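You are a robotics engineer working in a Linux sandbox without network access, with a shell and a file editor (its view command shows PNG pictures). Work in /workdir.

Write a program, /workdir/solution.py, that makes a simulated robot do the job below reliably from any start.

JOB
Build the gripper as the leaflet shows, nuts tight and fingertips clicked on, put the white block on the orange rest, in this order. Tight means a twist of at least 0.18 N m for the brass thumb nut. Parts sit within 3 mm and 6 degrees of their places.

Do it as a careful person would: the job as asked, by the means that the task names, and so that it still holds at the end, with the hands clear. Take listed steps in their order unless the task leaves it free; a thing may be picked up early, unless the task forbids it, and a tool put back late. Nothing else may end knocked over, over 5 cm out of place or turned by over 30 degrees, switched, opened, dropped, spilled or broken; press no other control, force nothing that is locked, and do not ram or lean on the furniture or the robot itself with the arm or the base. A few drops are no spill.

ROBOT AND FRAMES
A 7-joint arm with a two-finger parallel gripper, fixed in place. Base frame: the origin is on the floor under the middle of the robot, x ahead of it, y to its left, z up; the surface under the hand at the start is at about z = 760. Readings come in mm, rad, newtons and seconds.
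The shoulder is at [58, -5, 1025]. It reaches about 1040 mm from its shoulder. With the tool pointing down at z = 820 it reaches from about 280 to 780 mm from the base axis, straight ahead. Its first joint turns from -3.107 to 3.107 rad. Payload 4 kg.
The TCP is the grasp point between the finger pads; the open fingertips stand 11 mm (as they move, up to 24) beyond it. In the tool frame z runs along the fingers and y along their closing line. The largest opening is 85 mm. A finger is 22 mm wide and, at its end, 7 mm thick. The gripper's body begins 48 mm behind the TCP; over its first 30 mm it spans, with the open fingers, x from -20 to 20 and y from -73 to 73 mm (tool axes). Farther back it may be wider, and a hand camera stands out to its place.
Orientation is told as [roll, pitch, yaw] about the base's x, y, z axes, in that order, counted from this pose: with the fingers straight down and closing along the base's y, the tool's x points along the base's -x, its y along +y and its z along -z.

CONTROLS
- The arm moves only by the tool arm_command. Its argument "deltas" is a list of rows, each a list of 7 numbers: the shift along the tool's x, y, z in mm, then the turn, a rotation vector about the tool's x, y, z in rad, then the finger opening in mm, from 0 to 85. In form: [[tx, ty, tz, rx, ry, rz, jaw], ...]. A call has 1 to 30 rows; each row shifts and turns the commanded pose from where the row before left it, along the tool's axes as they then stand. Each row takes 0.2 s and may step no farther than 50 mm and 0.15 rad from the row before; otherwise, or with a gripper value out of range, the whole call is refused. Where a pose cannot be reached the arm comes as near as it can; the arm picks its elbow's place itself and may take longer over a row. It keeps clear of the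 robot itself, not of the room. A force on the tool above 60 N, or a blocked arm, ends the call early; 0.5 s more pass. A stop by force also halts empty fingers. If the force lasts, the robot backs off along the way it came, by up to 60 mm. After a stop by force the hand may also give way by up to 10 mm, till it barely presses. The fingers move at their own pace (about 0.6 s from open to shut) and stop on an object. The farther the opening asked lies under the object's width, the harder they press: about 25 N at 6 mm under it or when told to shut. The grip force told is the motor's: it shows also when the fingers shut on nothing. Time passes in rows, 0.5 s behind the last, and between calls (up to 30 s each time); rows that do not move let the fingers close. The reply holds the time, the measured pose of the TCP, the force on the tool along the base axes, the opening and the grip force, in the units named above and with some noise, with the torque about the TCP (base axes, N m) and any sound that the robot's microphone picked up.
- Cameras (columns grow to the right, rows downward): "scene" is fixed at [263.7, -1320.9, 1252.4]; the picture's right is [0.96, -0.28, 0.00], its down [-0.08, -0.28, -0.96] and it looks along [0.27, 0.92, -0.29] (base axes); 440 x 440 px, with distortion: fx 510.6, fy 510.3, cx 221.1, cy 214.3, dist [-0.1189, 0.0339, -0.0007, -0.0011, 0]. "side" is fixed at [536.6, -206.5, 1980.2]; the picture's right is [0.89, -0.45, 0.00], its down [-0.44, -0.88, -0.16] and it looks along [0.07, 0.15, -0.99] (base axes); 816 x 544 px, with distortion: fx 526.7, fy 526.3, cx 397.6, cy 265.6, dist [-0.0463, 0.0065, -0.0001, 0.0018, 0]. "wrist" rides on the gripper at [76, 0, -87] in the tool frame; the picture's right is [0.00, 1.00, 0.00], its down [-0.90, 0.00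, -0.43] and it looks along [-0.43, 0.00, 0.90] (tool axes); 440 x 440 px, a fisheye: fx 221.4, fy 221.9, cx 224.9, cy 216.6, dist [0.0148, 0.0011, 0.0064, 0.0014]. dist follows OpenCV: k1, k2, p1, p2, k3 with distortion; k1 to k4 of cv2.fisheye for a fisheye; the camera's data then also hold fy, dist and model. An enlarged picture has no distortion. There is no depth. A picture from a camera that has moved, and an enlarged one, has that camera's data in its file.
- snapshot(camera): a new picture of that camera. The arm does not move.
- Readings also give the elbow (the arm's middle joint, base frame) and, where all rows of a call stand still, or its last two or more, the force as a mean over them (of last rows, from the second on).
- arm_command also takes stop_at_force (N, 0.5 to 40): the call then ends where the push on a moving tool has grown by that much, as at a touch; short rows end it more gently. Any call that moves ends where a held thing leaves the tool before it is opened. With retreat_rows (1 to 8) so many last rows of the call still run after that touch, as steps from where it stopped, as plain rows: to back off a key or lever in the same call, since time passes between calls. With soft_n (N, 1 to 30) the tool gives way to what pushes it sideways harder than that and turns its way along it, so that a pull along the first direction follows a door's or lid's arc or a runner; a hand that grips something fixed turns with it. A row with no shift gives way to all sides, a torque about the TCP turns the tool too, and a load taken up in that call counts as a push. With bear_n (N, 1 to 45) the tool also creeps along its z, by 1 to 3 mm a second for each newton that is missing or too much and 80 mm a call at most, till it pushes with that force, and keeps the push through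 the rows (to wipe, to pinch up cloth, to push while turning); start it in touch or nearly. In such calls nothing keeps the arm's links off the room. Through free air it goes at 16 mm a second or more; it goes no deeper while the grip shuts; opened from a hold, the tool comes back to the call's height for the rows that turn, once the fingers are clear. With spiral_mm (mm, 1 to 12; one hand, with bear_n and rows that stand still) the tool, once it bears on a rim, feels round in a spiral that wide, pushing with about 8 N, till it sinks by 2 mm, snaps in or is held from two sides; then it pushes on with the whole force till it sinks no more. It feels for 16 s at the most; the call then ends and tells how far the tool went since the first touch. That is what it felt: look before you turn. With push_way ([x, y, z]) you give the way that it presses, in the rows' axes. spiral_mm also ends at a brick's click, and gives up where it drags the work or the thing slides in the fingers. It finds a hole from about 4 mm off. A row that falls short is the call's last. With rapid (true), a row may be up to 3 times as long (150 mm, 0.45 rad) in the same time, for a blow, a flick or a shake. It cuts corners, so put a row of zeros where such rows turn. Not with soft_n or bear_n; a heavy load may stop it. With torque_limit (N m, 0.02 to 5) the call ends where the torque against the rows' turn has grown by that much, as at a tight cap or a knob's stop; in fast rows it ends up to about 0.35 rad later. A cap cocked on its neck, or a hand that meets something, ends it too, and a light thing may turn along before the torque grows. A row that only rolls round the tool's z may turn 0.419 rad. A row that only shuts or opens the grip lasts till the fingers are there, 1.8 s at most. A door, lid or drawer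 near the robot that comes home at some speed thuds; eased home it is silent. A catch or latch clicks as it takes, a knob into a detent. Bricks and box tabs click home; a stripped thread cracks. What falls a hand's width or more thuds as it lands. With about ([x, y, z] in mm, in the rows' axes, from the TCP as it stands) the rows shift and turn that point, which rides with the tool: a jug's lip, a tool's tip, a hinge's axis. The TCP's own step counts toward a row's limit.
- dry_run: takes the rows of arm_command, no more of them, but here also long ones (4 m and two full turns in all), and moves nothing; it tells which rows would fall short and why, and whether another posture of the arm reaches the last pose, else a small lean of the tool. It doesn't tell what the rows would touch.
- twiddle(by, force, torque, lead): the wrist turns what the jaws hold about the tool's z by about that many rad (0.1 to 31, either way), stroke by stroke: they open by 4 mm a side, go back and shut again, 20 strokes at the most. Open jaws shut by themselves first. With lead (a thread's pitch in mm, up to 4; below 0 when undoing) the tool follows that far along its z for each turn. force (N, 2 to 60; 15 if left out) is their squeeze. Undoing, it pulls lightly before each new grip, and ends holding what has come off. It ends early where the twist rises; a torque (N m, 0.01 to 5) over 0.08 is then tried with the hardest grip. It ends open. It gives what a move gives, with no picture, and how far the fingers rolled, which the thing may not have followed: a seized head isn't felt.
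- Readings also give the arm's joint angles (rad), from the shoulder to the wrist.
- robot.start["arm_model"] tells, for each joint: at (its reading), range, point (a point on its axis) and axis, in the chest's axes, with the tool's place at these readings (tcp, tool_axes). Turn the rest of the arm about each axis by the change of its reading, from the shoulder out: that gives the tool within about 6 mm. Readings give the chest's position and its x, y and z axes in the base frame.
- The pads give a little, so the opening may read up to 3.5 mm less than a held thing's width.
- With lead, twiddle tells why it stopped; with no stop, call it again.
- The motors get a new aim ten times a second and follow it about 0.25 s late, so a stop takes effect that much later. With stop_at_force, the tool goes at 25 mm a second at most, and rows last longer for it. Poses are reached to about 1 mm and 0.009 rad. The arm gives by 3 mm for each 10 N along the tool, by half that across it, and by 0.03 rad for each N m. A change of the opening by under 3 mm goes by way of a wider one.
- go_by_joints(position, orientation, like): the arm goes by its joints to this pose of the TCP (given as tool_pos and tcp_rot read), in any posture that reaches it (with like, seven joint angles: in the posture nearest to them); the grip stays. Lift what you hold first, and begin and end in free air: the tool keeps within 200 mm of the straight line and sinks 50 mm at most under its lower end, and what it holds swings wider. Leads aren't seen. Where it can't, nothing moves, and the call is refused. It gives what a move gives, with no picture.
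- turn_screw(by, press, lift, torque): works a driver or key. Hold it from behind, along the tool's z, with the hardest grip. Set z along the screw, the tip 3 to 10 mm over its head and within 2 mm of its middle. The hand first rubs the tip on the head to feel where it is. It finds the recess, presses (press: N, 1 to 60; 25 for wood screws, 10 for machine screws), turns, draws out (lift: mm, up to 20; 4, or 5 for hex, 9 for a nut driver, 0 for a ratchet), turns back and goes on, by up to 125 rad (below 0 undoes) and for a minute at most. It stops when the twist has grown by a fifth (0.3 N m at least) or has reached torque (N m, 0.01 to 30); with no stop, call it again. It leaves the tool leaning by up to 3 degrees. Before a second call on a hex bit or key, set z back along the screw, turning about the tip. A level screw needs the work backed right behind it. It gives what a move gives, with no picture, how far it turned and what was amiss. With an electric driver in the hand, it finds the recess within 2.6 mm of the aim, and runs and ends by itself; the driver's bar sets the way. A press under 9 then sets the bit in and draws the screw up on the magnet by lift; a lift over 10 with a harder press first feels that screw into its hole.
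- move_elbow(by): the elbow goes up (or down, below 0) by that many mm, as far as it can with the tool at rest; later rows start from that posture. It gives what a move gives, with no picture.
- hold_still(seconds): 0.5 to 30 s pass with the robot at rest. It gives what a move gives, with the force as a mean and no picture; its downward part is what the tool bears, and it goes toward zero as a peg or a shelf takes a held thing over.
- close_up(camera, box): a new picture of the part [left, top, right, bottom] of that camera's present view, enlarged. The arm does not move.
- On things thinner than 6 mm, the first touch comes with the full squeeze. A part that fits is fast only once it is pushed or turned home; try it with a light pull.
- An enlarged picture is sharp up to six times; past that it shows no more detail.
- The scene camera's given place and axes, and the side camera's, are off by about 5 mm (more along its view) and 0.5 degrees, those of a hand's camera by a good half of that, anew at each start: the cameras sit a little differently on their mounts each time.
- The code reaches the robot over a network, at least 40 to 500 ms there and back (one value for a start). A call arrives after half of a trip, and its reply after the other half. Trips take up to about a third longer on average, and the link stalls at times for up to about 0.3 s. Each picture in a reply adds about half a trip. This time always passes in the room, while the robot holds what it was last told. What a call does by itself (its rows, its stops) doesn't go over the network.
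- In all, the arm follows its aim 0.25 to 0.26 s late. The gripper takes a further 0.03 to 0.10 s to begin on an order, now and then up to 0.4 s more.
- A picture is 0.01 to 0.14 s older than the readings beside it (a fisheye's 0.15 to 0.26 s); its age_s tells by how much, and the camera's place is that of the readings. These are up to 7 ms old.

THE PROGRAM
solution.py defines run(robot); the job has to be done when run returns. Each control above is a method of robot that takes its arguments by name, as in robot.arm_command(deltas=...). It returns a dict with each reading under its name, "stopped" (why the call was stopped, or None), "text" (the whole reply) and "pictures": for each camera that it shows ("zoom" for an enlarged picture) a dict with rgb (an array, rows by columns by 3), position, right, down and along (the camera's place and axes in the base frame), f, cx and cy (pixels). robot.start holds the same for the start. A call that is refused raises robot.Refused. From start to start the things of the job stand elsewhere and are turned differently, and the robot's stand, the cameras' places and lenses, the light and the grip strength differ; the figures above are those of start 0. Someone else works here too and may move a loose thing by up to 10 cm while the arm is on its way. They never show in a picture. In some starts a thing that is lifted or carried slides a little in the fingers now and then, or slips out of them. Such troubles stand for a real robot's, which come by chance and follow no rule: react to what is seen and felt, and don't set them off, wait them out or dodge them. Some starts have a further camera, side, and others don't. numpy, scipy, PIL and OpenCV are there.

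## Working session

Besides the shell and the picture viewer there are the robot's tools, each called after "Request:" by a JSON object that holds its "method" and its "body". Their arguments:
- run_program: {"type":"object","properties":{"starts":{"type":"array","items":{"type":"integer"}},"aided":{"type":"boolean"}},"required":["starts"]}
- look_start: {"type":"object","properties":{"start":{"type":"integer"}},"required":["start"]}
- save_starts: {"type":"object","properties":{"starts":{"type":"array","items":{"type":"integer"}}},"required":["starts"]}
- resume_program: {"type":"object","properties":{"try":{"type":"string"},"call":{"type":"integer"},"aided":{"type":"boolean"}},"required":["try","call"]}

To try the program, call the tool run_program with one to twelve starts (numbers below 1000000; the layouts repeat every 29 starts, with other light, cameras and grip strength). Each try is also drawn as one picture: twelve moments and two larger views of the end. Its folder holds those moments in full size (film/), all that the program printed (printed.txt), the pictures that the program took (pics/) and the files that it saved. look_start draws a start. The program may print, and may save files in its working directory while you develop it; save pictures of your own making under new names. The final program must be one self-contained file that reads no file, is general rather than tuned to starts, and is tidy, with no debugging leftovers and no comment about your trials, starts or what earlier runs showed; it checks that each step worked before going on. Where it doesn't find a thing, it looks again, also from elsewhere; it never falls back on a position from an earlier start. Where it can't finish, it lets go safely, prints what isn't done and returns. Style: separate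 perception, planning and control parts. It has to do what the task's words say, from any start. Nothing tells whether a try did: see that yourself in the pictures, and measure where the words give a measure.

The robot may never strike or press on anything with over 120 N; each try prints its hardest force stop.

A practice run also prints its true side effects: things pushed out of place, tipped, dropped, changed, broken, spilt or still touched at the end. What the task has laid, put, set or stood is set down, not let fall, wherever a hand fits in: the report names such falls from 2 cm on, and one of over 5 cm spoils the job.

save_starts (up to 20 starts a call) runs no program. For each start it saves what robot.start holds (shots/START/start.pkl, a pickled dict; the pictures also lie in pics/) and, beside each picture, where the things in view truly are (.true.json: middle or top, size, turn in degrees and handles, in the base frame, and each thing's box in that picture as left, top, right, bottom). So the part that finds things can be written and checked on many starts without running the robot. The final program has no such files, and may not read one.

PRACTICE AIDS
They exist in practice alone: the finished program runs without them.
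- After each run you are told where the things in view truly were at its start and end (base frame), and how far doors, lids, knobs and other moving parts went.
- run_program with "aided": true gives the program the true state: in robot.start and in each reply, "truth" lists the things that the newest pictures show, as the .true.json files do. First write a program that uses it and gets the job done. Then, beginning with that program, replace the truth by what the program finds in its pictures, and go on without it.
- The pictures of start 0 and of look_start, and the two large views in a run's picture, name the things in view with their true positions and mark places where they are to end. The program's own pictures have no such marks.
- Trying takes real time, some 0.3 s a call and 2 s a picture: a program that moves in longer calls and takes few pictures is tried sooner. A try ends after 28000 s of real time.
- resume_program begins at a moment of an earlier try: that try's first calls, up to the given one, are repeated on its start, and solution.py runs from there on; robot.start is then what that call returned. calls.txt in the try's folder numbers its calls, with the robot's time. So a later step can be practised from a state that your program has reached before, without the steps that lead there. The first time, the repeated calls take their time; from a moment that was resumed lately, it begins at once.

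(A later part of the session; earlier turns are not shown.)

```bash
cd /workdir; cat src/s00_head* src/s10_solid* src/s15_shapes*
```

```text
"""Builds the gripper of the leaflet on its jig and lays the white block on the orange rest.

The file has five parts: geometry helpers, the shapes of the parts, perception (fitting those
shapes to the hand camera's pictures), planning (reach, clearance, grasps) and control.
Lengths are in mm, angles in rad, poses are 4 x 4 matrices in the base frame.
"""
import itertools
from collections import namedtuple
from contextlib import suppress
from functools import cached_property, lru_cache, partial

import cv2
import numpy as np
from scipy.linalg import block_diag
from scipy.ndimage import maximum_filter1d
from scipy.spatial import cKDTree
from scipy.spatial.transform import Rotation

# ======================================================================================
# Geometry helpers
# ======================================================================================

X, Y, Z = np.eye(3)
DEG = np.pi / 180


def turn(vector):
    """Rotation matrix of a rotation vector."""
    return cv2.Rodrigues(np.asarray(vector, float))[0]


def turn_vector(rotation):
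    """Rotation vector of a rotation matrix."""
    return Rotation.from_matrix(rotation[:3, :3]).as_rotvec()


def pose(place=(0, 0, 0), rotation=None):
    out = np.eye(4)
    out[:3, 3] = place
    if rotation is not None:
        out[:3, :3] = rotation
    return out


def flat_pose(x, y, z, yaw=0.0):
    return pose((x, y, z), turn(Z * yaw))


def inverse(frame):
    return pose(-frame[:3, :3].T @ frame[:3, 3], frame[:3, :3].T)


def apply(frame, points):
    return np.asarray(points, float) @ frame[:3, :3].T + frame[:3, 3]


def shifted(frame, offset):
    """The frame moved by an offset that is given in base axes."""
    return pose(frame[:3, 3] + offset, frame[:3, :3])


def turned_about(frame, vector, pivot):
    """The frame turned by a rotation vector (base axes) about a point."""
    rotation = turn(vector)
    return pose(pivot + rotation @ (frame[:3, 3] - pivot), rotation @ frame[:3, :3])


def nearest_on_path(path, point):
    """The pose on a path of straight legs that is nearest to a point."""
    poses = []
    for start, end in zip(path, path[1:]):
        leg = end[:3, 3] - start[:3, 3]
        share = np.clip((point - start[:3, 3]) @ leg / max(leg @ leg, 1e-9), 0, 1)
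        poses.append(start @ pose(share * leg @ start[:3, :3], turn(share * turn_vector(inverse(start) @ end))))
    return min(poses, key=lambda frame: length(frame[:3, 3] - point))


def length(vector):
    return float(np.linalg.norm(vector))


def dot(a, b):
    return np.sum(a * b, axis=-1)


def unit(vector):
    vector = np.asarray(vector, float)
    return vector / np.maximum(np.linalg.norm(vector, axis=-1, keepdims=True), 1e-9)


def wrap(angle):
    return (angle + np.pi) % (2 * np.pi) - np.pi


def heading(vector):
    return float(np.arctan2(vector[1], vector[0]))


def angle_between(a, b):
    return float(np.arccos(np.clip(unit(a) @ unit(b), -1, 1)))


def shortest_turn(a, b):
    """Rotation vector that brings direction a to direction b."""
    axis = np.cross(a, b)
    if length(axis) < 1e-9:
        axis = np.cross(a, X if abs(unit(a)[0]) < 0.9 else Y)
    return unit(axis) * angle_between(a, b)


def axes_along(z_axis, x_hint):
    """Right-handed axes with the given z and with x as near to the hint as can be."""
    z_axis = unit(z_axis)
    y_axis = unit(np.cross(z_axis, x_hint))
    return np.column_stack([np.cross(y_axis, z_axis), y_axis, z_axis])


# ======================================================================================
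# Shapes
# ======================================================================================

def arc(x, y, radius, start, end):
    """Points on a circle from one angle to another (degrees)."""
    angles = np.radians(np.linspace(start, end, int(np.ceil(abs(end - start) / 12.01)) + 1))
    return [(x + radius * np.cos(a), y + radius * np.sin(a)) for a in angles]


def circle(x, y, radius):
    return arc(x, y, radius, 0, 360)[:-1]


def rectangle(x0, x1, y0, y1):
    return [(x0, y0), (x1, y0), (x1, y1), (x0, y1)]


def mirrored(outline):
    return [(x, -y) for x, y in outline[::-1]]


def spread_along(outline, spacing):
    """Evenly spread points on a closed outline, and the outline's direction at each."""
    corners = np.array(outline, float)
    sides = np.roll(corners, -1, 0) - corners
    lengths = np.linalg.norm(sides, axis=1)
    ends = np.cumsum(lengths)
    count = max(12, int(ends[-1] / spacing))
    along = (np.arange(count) + 0.5) * ends[-1] / count
    side = np.searchsorted(ends, along)
    share = 1 - (ends[side] - along) / lengths[side]
    return corners[side] + share[:, None] * sides[side], unit(sides[side])


def at_height(flat_points, z):
    return np.c_[np.asarray(flat_points, float), np.full(len(flat_points), z)]


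class Solid:
    """A rigid shape made of upright prisms and cones.

    It keeps points along its edges, each with the edge's direction and the normals of the two
    faces that meet there, and a voxel grid that tells what the shape hides.
    """

    def __init__(self, spacing=1.5, voxel=0.5):
        self.spacing, self.voxel = spacing, voxel
        self.pieces, self._rows = [], []

    def _add(self, points, tangents, normals_a, normals_b, crease, weight):
        columns = np.broadcast_arrays(points, tangents, normals_a, normals_b)
        tags = np.broadcast_to([crease, weight], (len(points), 2))
        self._rows.append(np.hstack(columns + (tags,)))

    def rim(self, outline, z, facing, weight=1.0):
        """The edge round a face that looks up (1) or down (-1), or a painted line round the walls (0).

        The outline runs anticlockwise round the material.
        """
        places, directions = spread_along(outline, self.spacing)
        points, tangents = at_height(places, z), at_height(directions, 0)
        outward = np.cross(tangents, Z)
        self._add(points, tangents, Z * facing if facing else outward, outward, True, weight)
        return self

    def prism(self, outline, z0, z1, holes=(), top=1.0, bottom=0.6, walls=1.0, upper=None):
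        """An extruded outline (tapering to upper, if given); the weights tell how clear its edges are."""
        low, high = at_height(outline, z0), at_height(upper or outline, z1)
        for ring, z, facing, weight in ((high, z1, 1, top), (low, z0, -1, bottom)):
            if weight:
                self.rim(ring[:, :2], z, facing, weight)
                for hole in holes:
                    self.rim(hole[::-1], z, facing, weight)
        after = unit(np.cross(np.roll(low, -1, 0) - low, high - low))
        before = np.roll(after, 1, 0)
        crease = np.sum(after * before, axis=1) < np.cos(28 * DEG)
        convex = np.cross(before, after)[:, 2] > 0
        count = max(1, int((z1 - z0) / self.spacing))
        for share in (np.arange(count) + 0.5) / count if walls else ():
            for is_crease in (True, False):
                keep = convex & (crease == is_crease)
                if keep.any():
                    self._add((low + share * (high - low))[keep], unit(high - low)[keep],
                              before[keep], after[keep], is_crease, walls)
        self.pieces.append(((low[:, :2] + high[:, :2]) / 2, z0, z1))
        return self

    def pin(self, x, y, radius, z0, z1, taper=0.0, tip_radius=None, foot=0.0):
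        """An upright round pin, whose last part may taper."""
        shank = circle(x, y, radius)
        self.prism(shank, z0, z1 - taper, top=0.0 if taper else 1.0, bottom=foot)
        if taper:
            self.prism(shank, z1 - taper, z1, bottom=0, upper=circle(x, y, tip_radius))
        return self

    def done(self):
        rows = np.vstack(self._rows)
        self.points, self.tangents, self.normals_a, self.normals_b = np.split(rows[:, :12], 4, axis=1)
        self.crease, self.weights = rows[:, 12] > 0, rows[:, 13]
        self.corners = np.vstack([at_height(outline, z) for outline, z0, z1 in self.pieces for z in (z0, z1)])
        self.low, self.high = self.corners.min(0), self.corners.max(0)
        self.centre = (self.low + self.high) / 2
        self.radius = float(np.linalg.norm(self.corners - self.centre, axis=1).max())
        return self

    def _inside(self, outline):
        """The columns of the voxel grid that stand well inside an outline."""
        mask = np.zeros(np.ceil((self.high - self.low)[:2] / self.voxel).astype(int) + 3, np.uint8)
        cells = (outline - self.low[:2]) / self.voxel + 1
        cv2.fillPoly(mask, [np.round(cells[:, ::-1] * 16).astype(np.int32)], 1, shift=4)
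        return cv2.erode(mask, np.ones((3, 3), np.uint8)) > 0

    @cached_property
    def grid(self):
        """Voxels that lie well inside the shape, with an empty border."""
        grid = np.zeros(np.ceil((self.high - self.low) / self.voxel).astype(int) + 3, bool)
        for outline, z0, z1 in self.pieces:
            first, last = (np.array([z0, z1]) - self.low[2]) / self.voxel + 1
            grid[self._inside(outline), int(np.ceil(first + 0.5)):int(np.floor(last + 0.5))] = True
        return grid

    @cached_property
    def skin(self):
        """Points all over the shape's surface."""
        patches, every = [], int(round(3 / self.voxel))
        for outline, z0, z1 in self.pieces:
            ring = np.vstack([spread_along(outline, self.spacing)[0], outline[:8]])
            patches += [at_height(ring, z) for z in np.linspace(z0, z1, int((z1 - z0) / 4) + 2)]
            face = (np.argwhere(self._inside(outline)[::every, ::every]) * every - 1) * self.voxel + self.low[:2]
            patches += [at_height(face, z0), at_height(face, z1)]
        return np.vstack(patches)

    def contains(self, points):
        cells = np.clip(np.rint((points - self.low) / self.voxel + 1), 0, np.array(self.grid.shape) - 1).astype(int)
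        return self.grid[cells[..., 0], cells[..., 1], cells[..., 2]]

    def hides(self, points, eye):
        """Which of the points (in the shape's frame) the shape hides from the eye."""
        rays = unit(eye - points) + 1e-9
        to_low, to_high = (self.low - points) / rays, (self.high - points) / rays
        enter = np.maximum(np.minimum(to_low, to_high).max(1), 2 * self.voxel)
        leave = np.minimum(np.maximum(to_low, to_high).min(1), np.linalg.norm(eye - points, axis=1))
        hidden = leave > enter
        if hidden.any():
            span = (leave - enter)[hidden]
            steps = enter[hidden, None] + span[:, None] * np.linspace(0, 1, int(min(60, span.max() / 1.2)) + 2)
            hidden[hidden] = self.contains(points[hidden, None] + steps[..., None] * rays[hidden, None]).any(1)
        return hidden

    def edges_seen_from(self, eye):
        """Indices of the edge points that show from the eye, and which of them are outline."""
        rays = unit(eye - self.points)
        front_a = np.sum(self.normals_a * rays, axis=1) > 0
        front_b = np.sum(self.normals_b * rays, axis=1) > 0
        outline = front_a != front_b
        across = np.abs(np.sum(self.tangents * rays, axis=1)) < 0.96
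        index = np.flatnonzero((outline | (front_a & front_b & self.crease)) & across)
        index = index[~self.hides(self.points[index], eye)]
        return index, outline[index]


ARM_LENGTH, ARM_ANGLE = 55.0, 40 * DEG
GEAR_AXIS, LINK_AXIS, STUD, TAB = (-73.0, 18.0), (-41.0, 9.0), (-121.0, 37.0), (57.0, 29.0)
KNUCKLE = (GEAR_AXIS[0] + ARM_LENGTH * np.cos(ARM_ANGLE), GEAR_AXIS[1] + ARM_LENGTH * np.sin(ARM_ANGLE))
PLATE_Z, ARM_Z, FINGER_Z, DECK_Z, STUD_TOP = 40.0, 52.0, 60.0, 68.0, 85.0
TABLE_Z, GROOVE_Z, THREAD_LENGTH, SNAP_TRAVEL, TIGHT = 760.0, 11.1, 6.5, 5.0, 0.25
REST_MIDDLE, REST_SIZE = np.array([82.0, 0.0, DECK_Z]), (122.0, 30.8)


def jig_shape():
    """The empty jig: origin under its middle, x toward the orange rest."""
    jig = Solid(spacing=2.5, voxel=1.0)
    jig.prism(rectangle(-144.8, 145.2, -75, 75), 0, 8, top=0.5, bottom=0, walls=0)
    jig.rim(rectangle(-138.5, -72, -71.7, -60.3), 8, 1)
    half = [(-29, 18.2), (-58.5, 49)] + arc(-128, 44, 5, 90, 180)
    jig.prism(half + mirrored(half), PLATE_Z - 3, PLATE_Z, [rectangle(-103.8, -62.2, 7.35, 28.65)], walls=0)
    jig.prism(rectangle(21.2, 143, -15.4, 15.4), DECK_Z - 4, DECK_Z, top=0.7)
    for side in (1, -1):
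        jig.pin(STUD[0], side * STUD[1], 3, PLATE_Z, STUD_TOP, 1.2, 2.0)
        jig.pin(TAB[0], side * TAB[1], 7, 8, FINGER_Z)
        for x, y in (GEAR_AXIS, LINK_AXIS):
            if (x, y * side) != GEAR_AXIS:
                jig.pin(x, side * y, 5.1, PLATE_Z, ARM_Z).pin(x, side * y, 3, ARM_Z, 65, 3, 1.6)
            along_arm = flat_pose(x, side * y, 0, side * ARM_ANGLE)

            def across(y0, y1):
                corners = at_height(rectangle(49.6, 60, *sorted((y0, y1))), 0)
                return [tuple(corner[:2]) for corner in apply(along_arm, corners)]

            jig.prism(across(-11.2, 11.2), 8, ARM_Z, top=0.4, bottom=0.4, walls=0.6)
            for ear in (1, -1):
                jig.prism(across(ear * 6.5, ear * 11.2), ARM_Z, 58.2, top=0.3, bottom=0, walls=0,
                          upper=across(ear * 10.8, ear * 11.6))
    return jig.done()


def servo_shape():
    body = rectangle(-29.8, 9.8, -9.8, 9.8)
    servo = Solid().prism(body, 0, 36, bottom=1).rim(body, 9.1, 0).rim(body, 20.3, 0)
    servo.prism(rectangle(-36.9, -29.8, -9, 9), 26, 28.5).prism(rectangle(9.8, 17, -9, 9), 26, 28.5)
    return servo.pin(0, 0, 5.5, 36, 38.2).pin(0, 0, 2.95, 38.2, 45.7, 1.7, 1.8).done()


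def gear_arm_shape(teeth):
    root = 15.4
    angle = neck = np.degrees(np.arcsin(6.5 / root))
    outline = arc(ARM_LENGTH, 0, 6.5, -90, 90)
    for tooth in teeth:
        flank = [(15.34, -1.4, 0), (17.8, -1.07, 0), (19.73, -0.43, 0), (19.73, 0.43, 0), (17.8, 1.07, 0)]
        outline += arc(0, 0, root, angle, tooth - 5.2)[:-1]
        outline += [tuple(corner[:2]) for corner in apply(flat_pose(0, 0, 0, tooth * DEG), flank)]
        angle = tooth + 5.2
    outline += arc(0, 0, root, angle, 360 - neck)
    arm = Solid().prism(outline, 0, 8, [circle(0, 0, 3.35)], bottom=0.5, walls=0.4)
    return arm.pin(ARM_LENGTH, 0, 3, 8, 21, 3, 1.6).done()


def link_shape():
    link = Solid().prism(arc(ARM_LENGTH, 0, 6.5, -90, 90) + arc(0, 0, 6.5, 90, 270), 0, 8, [circle(0, 0, 3.45)])
    return link.pin(ARM_LENGTH, 0, 3, 8, 21, 3, 1.6).done()


def finger_shape(side):
    outline = (arc(0, 0, 7.5, 74.3, 254.3) + [(29, -16), (64, -31.85)]
               + arc(97.7, -24.35, 7.5, -90, 90) + [(67.4, -16.85), (34.2, -1.7)])
    finger = Solid().prism(outline if side > 0 else mirrored(outline), 0, 7.8,
                           [circle(0, 0, 3.55), circle(32, -9 * side, 3.55)])
    y = -24.35 * side
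    tab = rectangle(80.8, 94.9, y - 2.8, y + 2.8)
    finger.prism(tab, 7.8, 15, top=0.5, bottom=0)
    return finger.prism(tab, 15, 16.8, bottom=0, walls=0, upper=rectangle(82, 93.7, y - 2.1, y + 2.1)).done()


def spacer_shape():
    return Solid(spacing=1.0).prism(circle(0, 0, 8), 0.2, 19.8, [circle(0, 0, 3.45)], bottom=1).done()


def cover_shape():
    half = arc(34.9, 12.7, 5, 0, 76) + [(3, 26), (-37.5, 26)] + arc(-48, 37, 10.5, 0, 180)
    holes = [circle(x, y * side, radius) for side in (1, -1)
             for x, y, radius in ((-48, 37, 3.5), (0, 18, 3.8), (32, 9, 3.8))]
    return Solid(spacing=2.0).prism(half + mirrored(half), 0.1, 7.9, holes, bottom=1).done()


def nut_shape():
    bore = [circle(0, 0, 3.35)]
    nut = Solid(spacing=1.0).prism(circle(0, 0, 12.78), 4, 15, bore, bottom=1)
    return nut.prism(circle(0, 0, 7), 0, 4, bore, top=0, bottom=1).done()


def fingertip_shape():
    return Solid(spacing=1.0).prism(rectangle(-15, 15, -10.85, 10.85), 0.1, 16.9, bottom=1).done()


def block_shape():
    return Solid(spacing=2.5).prism(rectangle(-59, 59, -12.4, 12.4), 0, 16).done()


def slab_shape(length_x, length_y, height):
    """A board or box that lies on the table."""
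    outline = rectangle(-length_x / 2, length_x / 2, -length_y / 2, length_y / 2)
    return Solid(spacing=5.0, voxel=2.0).prism(outline, 0, height, bottom=0, walls=0).done()


# Two opposite faces by which a part can be held. The frame lies midway between them, with y along
# the closing line; the faces reach half_x and half_z from there.
Pinch = namedtuple("Pinch", "frame width half_x half_z cost", defaults=[0.0])
LENGTHWISE, FLATWISE = turn(Z * np.pi / 2), turn(X * np.pi / 2)


class Kind:
    """A sort of part: its shape and colour, how it can be held, and the turns that leave it the same.

    A sighting of it is believed from the grade `sure` on; plain shapes, which other things resemble, need more.
    """

    def __init__(self, name, solid, colour, pinches, spins=1, flips=False, topples=False, rights_itself=0.0,
                 squeeze=16.0, sure=0.43):
        self.name, self.solid, self.colour, self.sure = name, solid, colour, sure
        self.pinches, self.squeeze = pinches, squeeze
        self.is_round, self.flips, self.topples, self.rights_itself = spins > 2, flips, topples, rights_itself
        self.twins = np.array([turn(Z * 2 * np.pi * spin / spins) @ turn(X * np.pi * flip)
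                               for flip in range(1 + flips) for spin in range(spins)])

    def is_usual(self, up):
        """Whether it is common for the part to lie with this direction of its own pointing up."""
        return up[2] > 0.55 or (self.topples and up[2] > -0.35)

    def twin_frames(self, frame):
        centre = self.solid.centre
        if self.is_round and abs(frame[2, 2]) < 0.999:
            frame = pose(frame[:3, 3], axes_along(frame[:3, 2], Z))
        return np.array([frame @ pose(centre - twin @ centre, twin) for twin in self.twins])


BY_THE_PIN = [Pinch(flat_pose(ARM_LENGTH, 0, 13.5, yaw * DEG), 6, 2.5, 4.5, 1.3) for yaw in range(0, 180, 30)]


def gear_arm(name, teeth):
    pinches = [Pinch(pose((35, 0, 4)), 13, 20, 4), Pinch(pose((30, 0, 4), FLATWISE), 8, 20, 6.5, 0.5)]
    return Kind(name, gear_arm_shape(teeth), "grey", pinches + BY_THE_PIN, rights_itself=40 * DEG)


def finger(name, side):
    bends = np.array([(0, 0, 3.9), (31.6, -8.9 * side, 3.9), (65.7, -24.35 * side, 3.9), (97.7, -24.35 * side, 3.9)])
    pinches = [Pinch(flat_pose(*(start + end) / 2, heading(end - start)), 15, length(end - start) / 2, 3.9, cost)
               for start, end, cost in zip(bends, bends[1:], (0.0, 0.3, 1.0))]
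    tab = (87.85, -24.35 * side, 11.5)
    pinches += [Pinch(pose(tab), 5.6, 7, 3.5, 1.4), Pinch(pose(tab, LENGTHWISE), 14.1, 2.8, 3.5, 1.5)]
    return Kind(name, finger_shape(side), "grey", pinches, rights_itself=40 * DEG)


JIG, MAT = jig_shape(), slab_shape(270, 210, 10)
SERVO = Kind("servo", servo_shape(), "dark",
             [Pinch(pose((-10, 0, 18)), 19.6, 19.8, 18), Pinch(pose((-10, 0, 13), LENGTHWISE), 39.6, 9.8, 13, 0.2),
              Pinch(pose((-10, 0, 27.2), LENGTHWISE), 53.9, 9, 1.3, 0.6),
              Pinch(pose((-10, 0, 32.5), LENGTHWISE), 39.6, 9.8, 3.5, 0.4)], topples=True, sure=0.38)
DRIVEN_ARM = gear_arm("gear arm with seven teeth", range(170, 291, 20))
IDLE_ARM = gear_arm("gear arm with six teeth", range(80, 181, 20))
LINK = Kind("link", link_shape(), "grey",
            [Pinch(pose((27.5, 0, 4)), 13, 27.5, 4), Pinch(pose((27.5, 0, 4), LENGTHWISE), 68, 2.5, 4, 0.8)]
            + BY_THE_PIN, topples=True, rights_itself=38 * DEG, sure=0.4)
LEFT_FINGER, RIGHT_FINGER = finger("left finger", 1), finger("right finger", -1)
SPACER = Kind("spacer", spacer_shape(), "white", [Pinch(pose((0, 0, 10)), 16, 2.5, 9.8)],
              spins=24, flips=True, topples=True, rights_itself=12 * DEG, sure=0.58)
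COVER = Kind("cover", cover_shape(), "red",
             [Pinch(pose((-17, 0, 4)), 52, 20, 3.9)]
             + [Pinch(pose((-48, side * 34, 4), LENGTHWISE), 21, 6, 3.9, 1.3) for side in (1, -1)],
             flips=True, sure=0.5)
NUT = Kind("thumb nut", nut_shape(), "brass", [Pinch(pose((0, 0, 9.5)), 25.5, 3.5, 5.5)],
           spins=24, topples=True, rights_itself=12 * DEG, sure=0.5)
FINGERTIP = Kind("fingertip", fingertip_shape(), "blue",
                 [Pinch(pose((0, 0, 8.5)), 21.7, 15, 8.4), Pinch(pose((0, 0, 8.5), LENGTHWISE), 30, 10.8, 8.4, 0.1)],
                 spins=2, topples=True, rights_itself=25 * DEG)
BLOCK = Kind("white block", block_shape(), "white", [Pinch(pose((0, 0, 8)), 24.5, 58, 8)], spins=2, flips=True,
             squeeze=5.0, sure=0.5)

# The job in its order: each part with its place in the jig's frame, and how far it slides down between guides.
Step = namedtuple("Step", "kind seat travel")
STEPS = [Step(SERVO, flat_pose(*GEAR_AXIS, 14), 26),
         Step(DRIVEN_ARM, flat_pose(*GEAR_AXIS, ARM_Z, ARM_ANGLE), 8),
         Step(IDLE_ARM, flat_pose(GEAR_AXIS[0], -GEAR_AXIS[1], ARM_Z, -ARM_ANGLE), 13),
         *(Step(LINK, flat_pose(LINK_AXIS[0], side * LINK_AXIS[1], ARM_Z, side * ARM_ANGLE), 13) for side in (1, -1)),
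         Step(LEFT_FINGER, flat_pose(*KNUCKLE, FINGER_Z), 13),
         Step(RIGHT_FINGER, flat_pose(KNUCKLE[0], -KNUCKLE[1], FINGER_Z), 13),
         *(Step(SPACER, flat_pose(STUD[0], side * STUD[1], PLATE_Z), 45) for side in (1, -1)),
         Step(COVER, flat_pose(GEAR_AXIS[0], 0, FINGER_Z), 25),
         *(Step(NUT, flat_pose(STUD[0], side * STUD[1], DECK_Z), 17) for side in (1, -1)),
         *(Step(FINGERTIP, flat_pose(TAB[0], side * TAB[1], DECK_Z), 9) for side in (1, -1)),
         Step(BLOCK, pose(REST_MIDDLE), 17)]
KINDS = list(dict.fromkeys(step.kind for step in STEPS))


# The robot's own hand

WRIST_LENGTH, UPPER_ARM, FOREARM = 309.5, 421.0, 314.0
CAMERA_IN_TOOL = pose((76.2, 0, -85.5), axes_along((-0.43, 0, 0.903), Y))
DOWN = np.diag([-1.0, 1.0, -1.0])
PAD_WIDTH, PAD_LENGTH, WIDEST = 22.0, 37.5, 85.0


def tip_reach(opening):
    """How far the fingertips stand beyond the TCP."""
    return np.sqrt(57.15 ** 2 - (opening / 2 - 5.5) ** 2) - 32.95


def hand_boxes(opening, closed_to=None):
    """The hand as boxes (low corner, high corner) in the tool frame; the first two are the pads.

    With closed_to, the pads' boxes reach as far down as the pads come on their way to that width.
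    """
    half, tip = opening / 2, tip_reach(opening)
    lowest = tip if closed_to is None else max(tip, tip_reach(closed_to))
    one_side = [((-11, half, tip - PAD_LENGTH), (11, half + 7, lowest)),
                ((-11, half + 7, tip - PAD_LENGTH), (11, half + 13, tip - 6)),
                ((-14, half, tip - 55), (14, half + 30, tip - PAD_LENGTH)),
                ((-20, min(half, 12), -95), (20, max(63, half + 32), tip - 55))]
    boxes = []
    for (x0, y0, z0), (x1, y1, z1) in one_side:
        boxes += [((x0, y0, z0), (x1, y1, z1)), ((x0, -y1, z0), (x1, -y0, z1))]
    boxes += [((-20, -40, -97), (20, 40, -48)), ((-40, -40, -WRIST_LENGTH - 45), (40, 40, -97)),
              ((40, -15, -122), (98, 15, -80)), ((35, -49, -166), (78, 49, -126)), ((-55, -18, -124), (-30, 18, -79))]
    return np.array(boxes, float)


@lru_cache(maxsize=None)
def hand_shape(opening):
    """What of the hand can stand in the hand camera's way (opening in whole mm)."""
    hand = Solid(spacing=50.0, voxel=1.0)
    for low, high in hand_boxes(opening)[:9] + [[-1.5], [1.5]]:
        hand.prism(rectangle(low[0], high[0], low[1], high[1]), max(low[2], -70), high[2], walls=0)
    return hand.done()
```

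```bash
cd /workdir; cat src/s20_view* src/s25_bench*
```

```text
# ======================================================================================
# Perception: pictures and the fit of a shape to their edges
# ======================================================================================

def camera_pose(picture):
    axes = np.column_stack([picture["right"], picture["down"], picture["along"]])
    return pose(picture["position"], Rotation.from_matrix(axes).as_matrix())


class View:
    """An enlarged (pinhole) picture with its camera's pose, and what stood in its way."""

    def __init__(self, picture, mount=None, blockers=()):
        self.rgb = np.ascontiguousarray(picture["rgb"])
        self.f, self.middle = picture["f"], np.array([picture["cx"], picture["cy"]], float)
        self.told = camera_pose(picture)
        self.frame = self.told if mount is None else self.told @ mount
        self.blockers = list(blockers)
        self._slopes = None

    def coarsen(self, point, size):
        """Shrinks the picture if its pixels at a point are finer than a size."""
        scale = self.pixel_size(point) / size
        if scale < 1:
            self.rgb = cv2.resize(self.rgb, None, fx=scale, fy=scale, interpolation=cv2.INTER_AREA)
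            self.f, self.middle = self.f * scale, (self.middle + 0.5) * scale - 0.5

    @property
    def eye(self):
        return self.frame[:3, 3]

    def project(self, points):
        local = (np.asarray(points, float) - self.eye) @ self.frame[:3, :3]
        return self.middle + self.f * local[..., :2] / np.maximum(local[..., 2:], 1e-3)

    def ground_point(self, z):
        """What the middle of the picture shows at a given height."""
        ray = self.frame[:3, :3] @ np.r_[(np.array(self.rgb.shape[1::-1]) / 2 - self.middle) / self.f, 1.0]
        return self.eye + ray * (z - self.eye[2]) / ray[2]

    def shows(self, pixels, margin=2):
        size = np.array(self.rgb.shape[1::-1])
        return np.all((pixels > margin) & (pixels < size - 1 - margin), axis=-1)

    def blocked(self, points):
        hidden = np.zeros(len(points), bool)
        for solid, frame in self.blockers:
            back = inverse(frame)
            hidden |= solid.hides(apply(back, points), apply(back, self.eye))
        return hidden

    def pixel_size(self, point):
        return float((point - self.eye) @ self.frame[:3, 2]) / self.f

    def slopes(self):
        """Colour gradients along columns and rows, and the local brightness."""
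        if self._slopes is None:
            smooth = cv2.GaussianBlur(self.rgb.astype(np.float32), (0, 0), 0.9)
            self._slopes = (cv2.Sobel(smooth, -1, 1, 0, scale=0.125), cv2.Sobel(smooth, -1, 0, 1, scale=0.125),
                            cv2.blur(smooth.mean(2), (7, 7)))
        return self._slopes


def sample(image, pixels):
    pixels = pixels.astype(np.float32)
    return cv2.remap(image, pixels[..., 0], pixels[..., 1], cv2.INTER_LINEAR, borderMode=cv2.BORDER_REPLICATE)


Matches = namedtuple("Matches", "index points pixels normals offsets strength weights")


def match_edges(view, solid, frame, reach, limit=450):
    """For the shape's visible edge points, the likeliest picture edge within reach (pixels)."""
    index, outline = solid.edges_seen_from(apply(inverse(frame), view.eye))
    every = len(index) // limit + 1
    index, outline = index[::every], outline[::every]
    points = apply(frame, solid.points[index])
    pixels = view.project(points)
    keep = view.shows(pixels, 3)
    keep[keep] = ~view.blocked(points[keep])
    if keep.sum() < 5:
        return None
    index, outline, points, pixels = index[keep], outline[keep], points[keep], pixels[keep]
    tangents = unit(view.project(points + 0.1 * solid.tangents[index] @ frame[:3, :3].T) - pixels)
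    normals = np.c_[-tangents[:, 1], tangents[:, 0]]
    steps = np.arange(-np.ceil(reach) - 1, np.ceil(reach) + 1.1)
    line = pixels[:, None] + steps[:, None] * normals[:, None]
    by_column, by_row, brightness = view.slopes()
    along_line = [line + shift * tangents[:, None] for shift in (-1.5, 0, 1.5)]
    slope_u = sum(sample(by_column, spot) for spot in along_line) / 3
    slope_v = sum(sample(by_row, spot) for spot in along_line) / 3
    n_u, n_v = normals[:, 0, None, None], normals[:, 1, None, None]
    across = np.sqrt(np.mean((slope_u * n_u + slope_v * n_v) ** 2, axis=2))
    lengthwise = np.sqrt(np.mean((slope_v * n_u - slope_u * n_v) ** 2, axis=2))
    left, mid, right = across[:, :-2], across[:, 1:-1], across[:, 2:]
    contrast = ((across - 1.2 * lengthwise - 0.25) / (sample(brightness, line) + 40))[:, 1:-1]
    strength = np.where((mid > left) & (mid >= right), np.maximum(contrast, 0), 0)
    strength = strength / (strength + 0.015)
    offsets = steps[1:-1] + 0.5 * (left - right) / np.minimum(left - 2 * mid + right, -1e-6) * (strength > 0)
    best = np.argmax(strength ** 2 * np.exp(-1.5 * (offsets / reach) ** 2), axis=1)
    rows = np.arange(len(index))
    weights = solid.weights[index] * np.where(outline, 1.0, 0.7)
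    return Matches(index, points, pixels, normals, offsets[rows, best], strength[rows, best], weights)


def pixel_pull(view, matches):
    """How each match's offset changes as its point moves in the base frame (pixels per mm)."""
    local = (matches.points - view.eye) @ view.frame[:3, :3]
    depth = local[:, 2:]
    inward = -np.sum(matches.normals * local[:, :2], axis=1, keepdims=True) / depth
    return (view.f / depth * np.c_[matches.normals, inward]) @ view.frame[:3, :3].T


def robust_step(jacobian, offsets, weights, scale, stiffness, strain):
    """Least-squares step that plays down outliers, with springs toward the expected values."""
    step = np.zeros(jacobian.shape[1])
    for narrowing in (1.5, 1.0, 0.7):
        rest = (offsets - jacobian @ step) / (scale * narrowing)
        weighted = jacobian.T * (weights / (1 + rest ** 2) ** 2)
        step = np.linalg.solve(weighted @ jacobian + stiffness + 1e-3 * np.eye(len(step)),
                               weighted @ offsets - stiffness @ strain)
    return step


def support(views, solid, frame, tolerance=1.2):
    """Share (0 to 1) of the shape's visible edges that the pictures bear out."""
    found = total = 0.0
    for view in views:
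        matches = match_edges(view, solid, frame, 2 * tolerance)
        if matches is not None:
            found += np.sum(matches.weights * matches.strength * np.exp(-0.5 * (matches.offsets / tolerance) ** 2))
            total += matches.weights.sum()
    return found / total if total > 12 else 0.0


def fit_pose(views, solid, frame, reach=4.0, expected=None, springs=None, rounds=9):
    """Moves the shape from a first guess (good to about reach mm) onto the pictures' edges.

    springs is a 6 x 6 stiffness (shift of the shape's centre, then turn, in base axes) that
    draws the result toward the expected pose.
    """
    expected = frame if expected is None else expected
    springs = np.zeros((6, 6)) if springs is None else springs
    damping = np.diag([0.3] * 3 + [0.3 * solid.radius ** 2] * 3)
    for progress in np.minimum(np.linspace(0, 1.25, rounds), 1):
        centre = apply(frame, solid.centre)
        rows, offsets, weights, scales = [], [], [], []
        for view in views:
            pixels = max(2.0, reach / view.pixel_size(centre)) ** (1 - progress) * 2.0 ** progress
            matches = match_edges(view, solid, frame, pixels)
            if matches is not None:
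                pull = pixel_pull(view, matches)
                rows.append(np.c_[pull, np.cross(matches.points - centre, pull)])
                offsets.append(matches.offsets)
                weights.append(matches.weights * matches.strength ** 2)
                scales.append(np.full(len(pull), 0.6 * pixels))
        if not rows:
            break
        strain = np.r_[centre - apply(expected, solid.centre), turn_vector(frame[:3, :3] @ expected[:3, :3].T)]
        strain = np.linalg.solve(springs + damping, springs @ strain)
        step = robust_step(np.vstack(rows), np.concatenate(offsets), np.concatenate(weights),
                           np.concatenate(scales), springs + damping, strain)
        frame = shifted(turned_about(frame, step[3:], centre), step[:3])
    return frame


# ======================================================================================
# Perception: the jig and the camera's mount
# ======================================================================================

def lens_pixels(picture, points):
    """Where points show in a whole (distorted) picture."""
    local = apply(inverse(camera_pose(picture)), np.atleast_2d(points))
    dist, off_axis = np.asarray(picture["dist"], float), np.maximum(np.hypot(local[:, 0], local[:, 1]), 1e-9)
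    if picture["model"] == "fisheye":
        angle = np.arctan2(off_axis, local[:, 2])
        spread = angle * np.polyval(np.r_[dist[::-1], 1], angle ** 2)
    else:
        slope = off_axis / np.maximum(local[:, 2], 1e-3)
        spread = slope * np.polyval([dist[4], dist[1], dist[0], 1], np.minimum(slope ** 2, 2.0))
    scale = np.array([picture["f"], picture["fy"]]) * (spread / off_axis)[:, None]
    return np.array([picture["cx"], picture["cy"]]) + scale * local[:, :2]


class Chart:
    """A level, rectangular piece of the room, divided into square cells."""

    def __init__(self, frame, half_x, half_y, cell):
        self.frame, self.half, self.cell = frame, np.array([half_x, half_y], float), cell
        columns, rows = np.meshgrid(*(np.arange(int(2 * half / cell) + 1) for half in self.half))
        self.points = self.places(np.dstack([columns, rows]))

    def places(self, cells):
        flat = np.asarray(cells, float) * self.cell - self.half
        return apply(self.frame, np.concatenate([flat, np.zeros_like(flat[..., :1])], axis=-1))

    def cells(self, points):
        return (apply(inverse(self.frame), points)[..., :2] + self.half) / self.cell

    def painted(self, rgb, project):
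        """The chart in the colours of a picture (black outside it), given how points map to its pixels."""
        pixels = project(self.points.reshape(-1, 3)).reshape(*self.points.shape[:2], 2)
        pixels = np.clip(pixels, -10, 5000).astype(np.float32)
        return cv2.remap(np.ascontiguousarray(rgb), pixels[..., 0], pixels[..., 1], cv2.INTER_LINEAR)

    def rectangles(self, mask):
        """The mask's patches as (frame with x along the longer side, length, width, fill)."""
        found = []
        for contour in cv2.findContours(mask.astype(np.uint8), cv2.RETR_EXTERNAL, cv2.CHAIN_APPROX_SIMPLE)[0]:
            if len(contour) < 4:
                continue
            corners = self.places(cv2.boxPoints(cv2.minAreaRect(contour)))
            sides = sorted([corners[1] - corners[0], corners[2] - corners[1]], key=length)
            fill = cv2.contourArea(contour) * self.cell ** 2 / max(length(sides[0]) * length(sides[1]), 1.0)
            found.append((flat_pose(*corners.mean(0), heading(sides[1])),
                          length(sides[1]) + self.cell, length(sides[0]) + self.cell, fill))
        return found


def hue_saturation_value(rgb):
    """Hue in degrees, saturation and value from 0 to 1."""
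    return cv2.split(cv2.cvtColor(rgb.astype(np.float32) / 255, cv2.COLOR_RGB2HSV))


def opened(mask, size):
    """A mask without what is thinner than a size."""
    return cv2.morphologyEx(mask.astype(np.uint8), cv2.MORPH_OPEN, np.ones((size, size), np.uint8))


def orange_rests(rgb, project, table_z):
    """Where a picture shows something like the orange rest: (misfit, frame), best first."""
    chart = Chart(flat_pose(300, 0, table_z + DECK_Z), 550, 850, 2.0)
    hue, saturation, value = hue_saturation_value(chart.painted(rgb, project))
    found = []
    for least_saturation in (0.55, 0.35):
        orange = (hue > 10) & (hue < 45) & (saturation > least_saturation) & (value > 0.45)
        for frame, long_side, short_side, fill in chart.rectangles(orange):
            misfit = abs(long_side - REST_SIZE[0]) / 20 + abs(short_side - REST_SIZE[1]) / 14 + max(0, 0.8 - fill) * 5
            if misfit < 2:
                found.append((misfit + 0.55 - least_saturation, frame))
    return sorted(found, key=lambda entry: entry[0])


def level_springs(hold_height):
    """Springs for fit_pose that keep a thing level, and maybe at its height."""
    return np.diag([0, 0, 1e5 if hold_height else 0, 1e9, 1e9, 0])


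def fit_jig_roughly(views, rest):
    """The jig's pose and its support, from where the orange rest seems to be."""
    fits = []
    for yaw in (0, np.pi):
        guess = rest @ flat_pose(0, 0, 0, yaw) @ pose(-REST_MIDDLE)
        for offset in ((0, 0, 0), (12, 0, 0), (-12, 0, 0), (0, 12, 0), (0, -12, 0)):
            frame = fit_pose(views, JIG, guess @ pose(offset), 12, springs=level_springs(False), rounds=12)
            fits.append((support(views, JIG, frame), frame))
            if fits[-1][0] > 0.45:
                return fits[-1]
    return max(fits, key=lambda fit: fit[0])


def guess_mount(views, jig):
    """A first guess of the camera's true seat on the hand, and of the jig's pose, from where each picture has it."""
    rows, shifts = [0.05 * np.eye(6)[3:]], [np.zeros(3)]
    for view in views:
        view.frame = view.told
        fits = [fit_pose([view], JIG, shifted(jig, offset), 9, springs=np.diag([0, 0, 0, 1e9, 1e9, 1e7]), rounds=12)
                for offset in (0 * X, 7 * X, -7 * X, 7 * Y, -7 * Y)]
        best = max(fits, key=partial(support, [view], JIG))
        trust = support([view], JIG, best) ** 2
        rows.append(trust * np.c_[np.eye(3), -view.told[:3, :3]])
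        shifts.append(trust * (best[:3, 3] - jig[:3, 3]))
    step = np.linalg.lstsq(np.vstack(rows), np.concatenate(shifts), rcond=None)[0]
    return pose(step[3:]), shifted(jig, step[:3])


def calibrate(views, mount, jig, hold_height):
    """Fits the camera's true seat on the hand, and the jig's pose, to pictures from several sides."""
    springs = np.diag(np.r_[np.diag(level_springs(hold_height)), [2.0] * 3, [5e5] * 3])
    for reach in (14, 12, 10, 8, 6, 5, 4, 3, 2.5, 2, 2, 2):
        rows, offsets, weights = [], [], []
        for view in views:
            view.frame = view.told @ mount
            matches = match_edges(view, JIG, jig, reach, limit=1200)
            if matches is None:
                continue
            pull = pixel_pull(view, matches)
            camera_pull, local = pull @ view.frame[:3, :3], apply(inverse(view.frame), matches.points)
            rows.append(np.c_[pull, np.cross(matches.points - jig[:3, 3], pull),
                              -camera_pull, -np.cross(local, camera_pull)])
            offsets.append(matches.offsets)
            weights.append(matches.weights * matches.strength ** 2)
        strain = np.r_[np.zeros(6), mount[:3, 3], turn_vector(mount)]
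        step = robust_step(np.vstack(rows), np.concatenate(offsets), np.concatenate(weights),
                           0.6 * reach, springs, strain)
        jig = shifted(turned_about(jig, step[3:6], jig[:3, 3]), step[:3])
        mount = mount @ pose(step[6:9], turn(step[9:]))
    for view in views:
        view.frame = view.told @ mount
    return mount, jig
```

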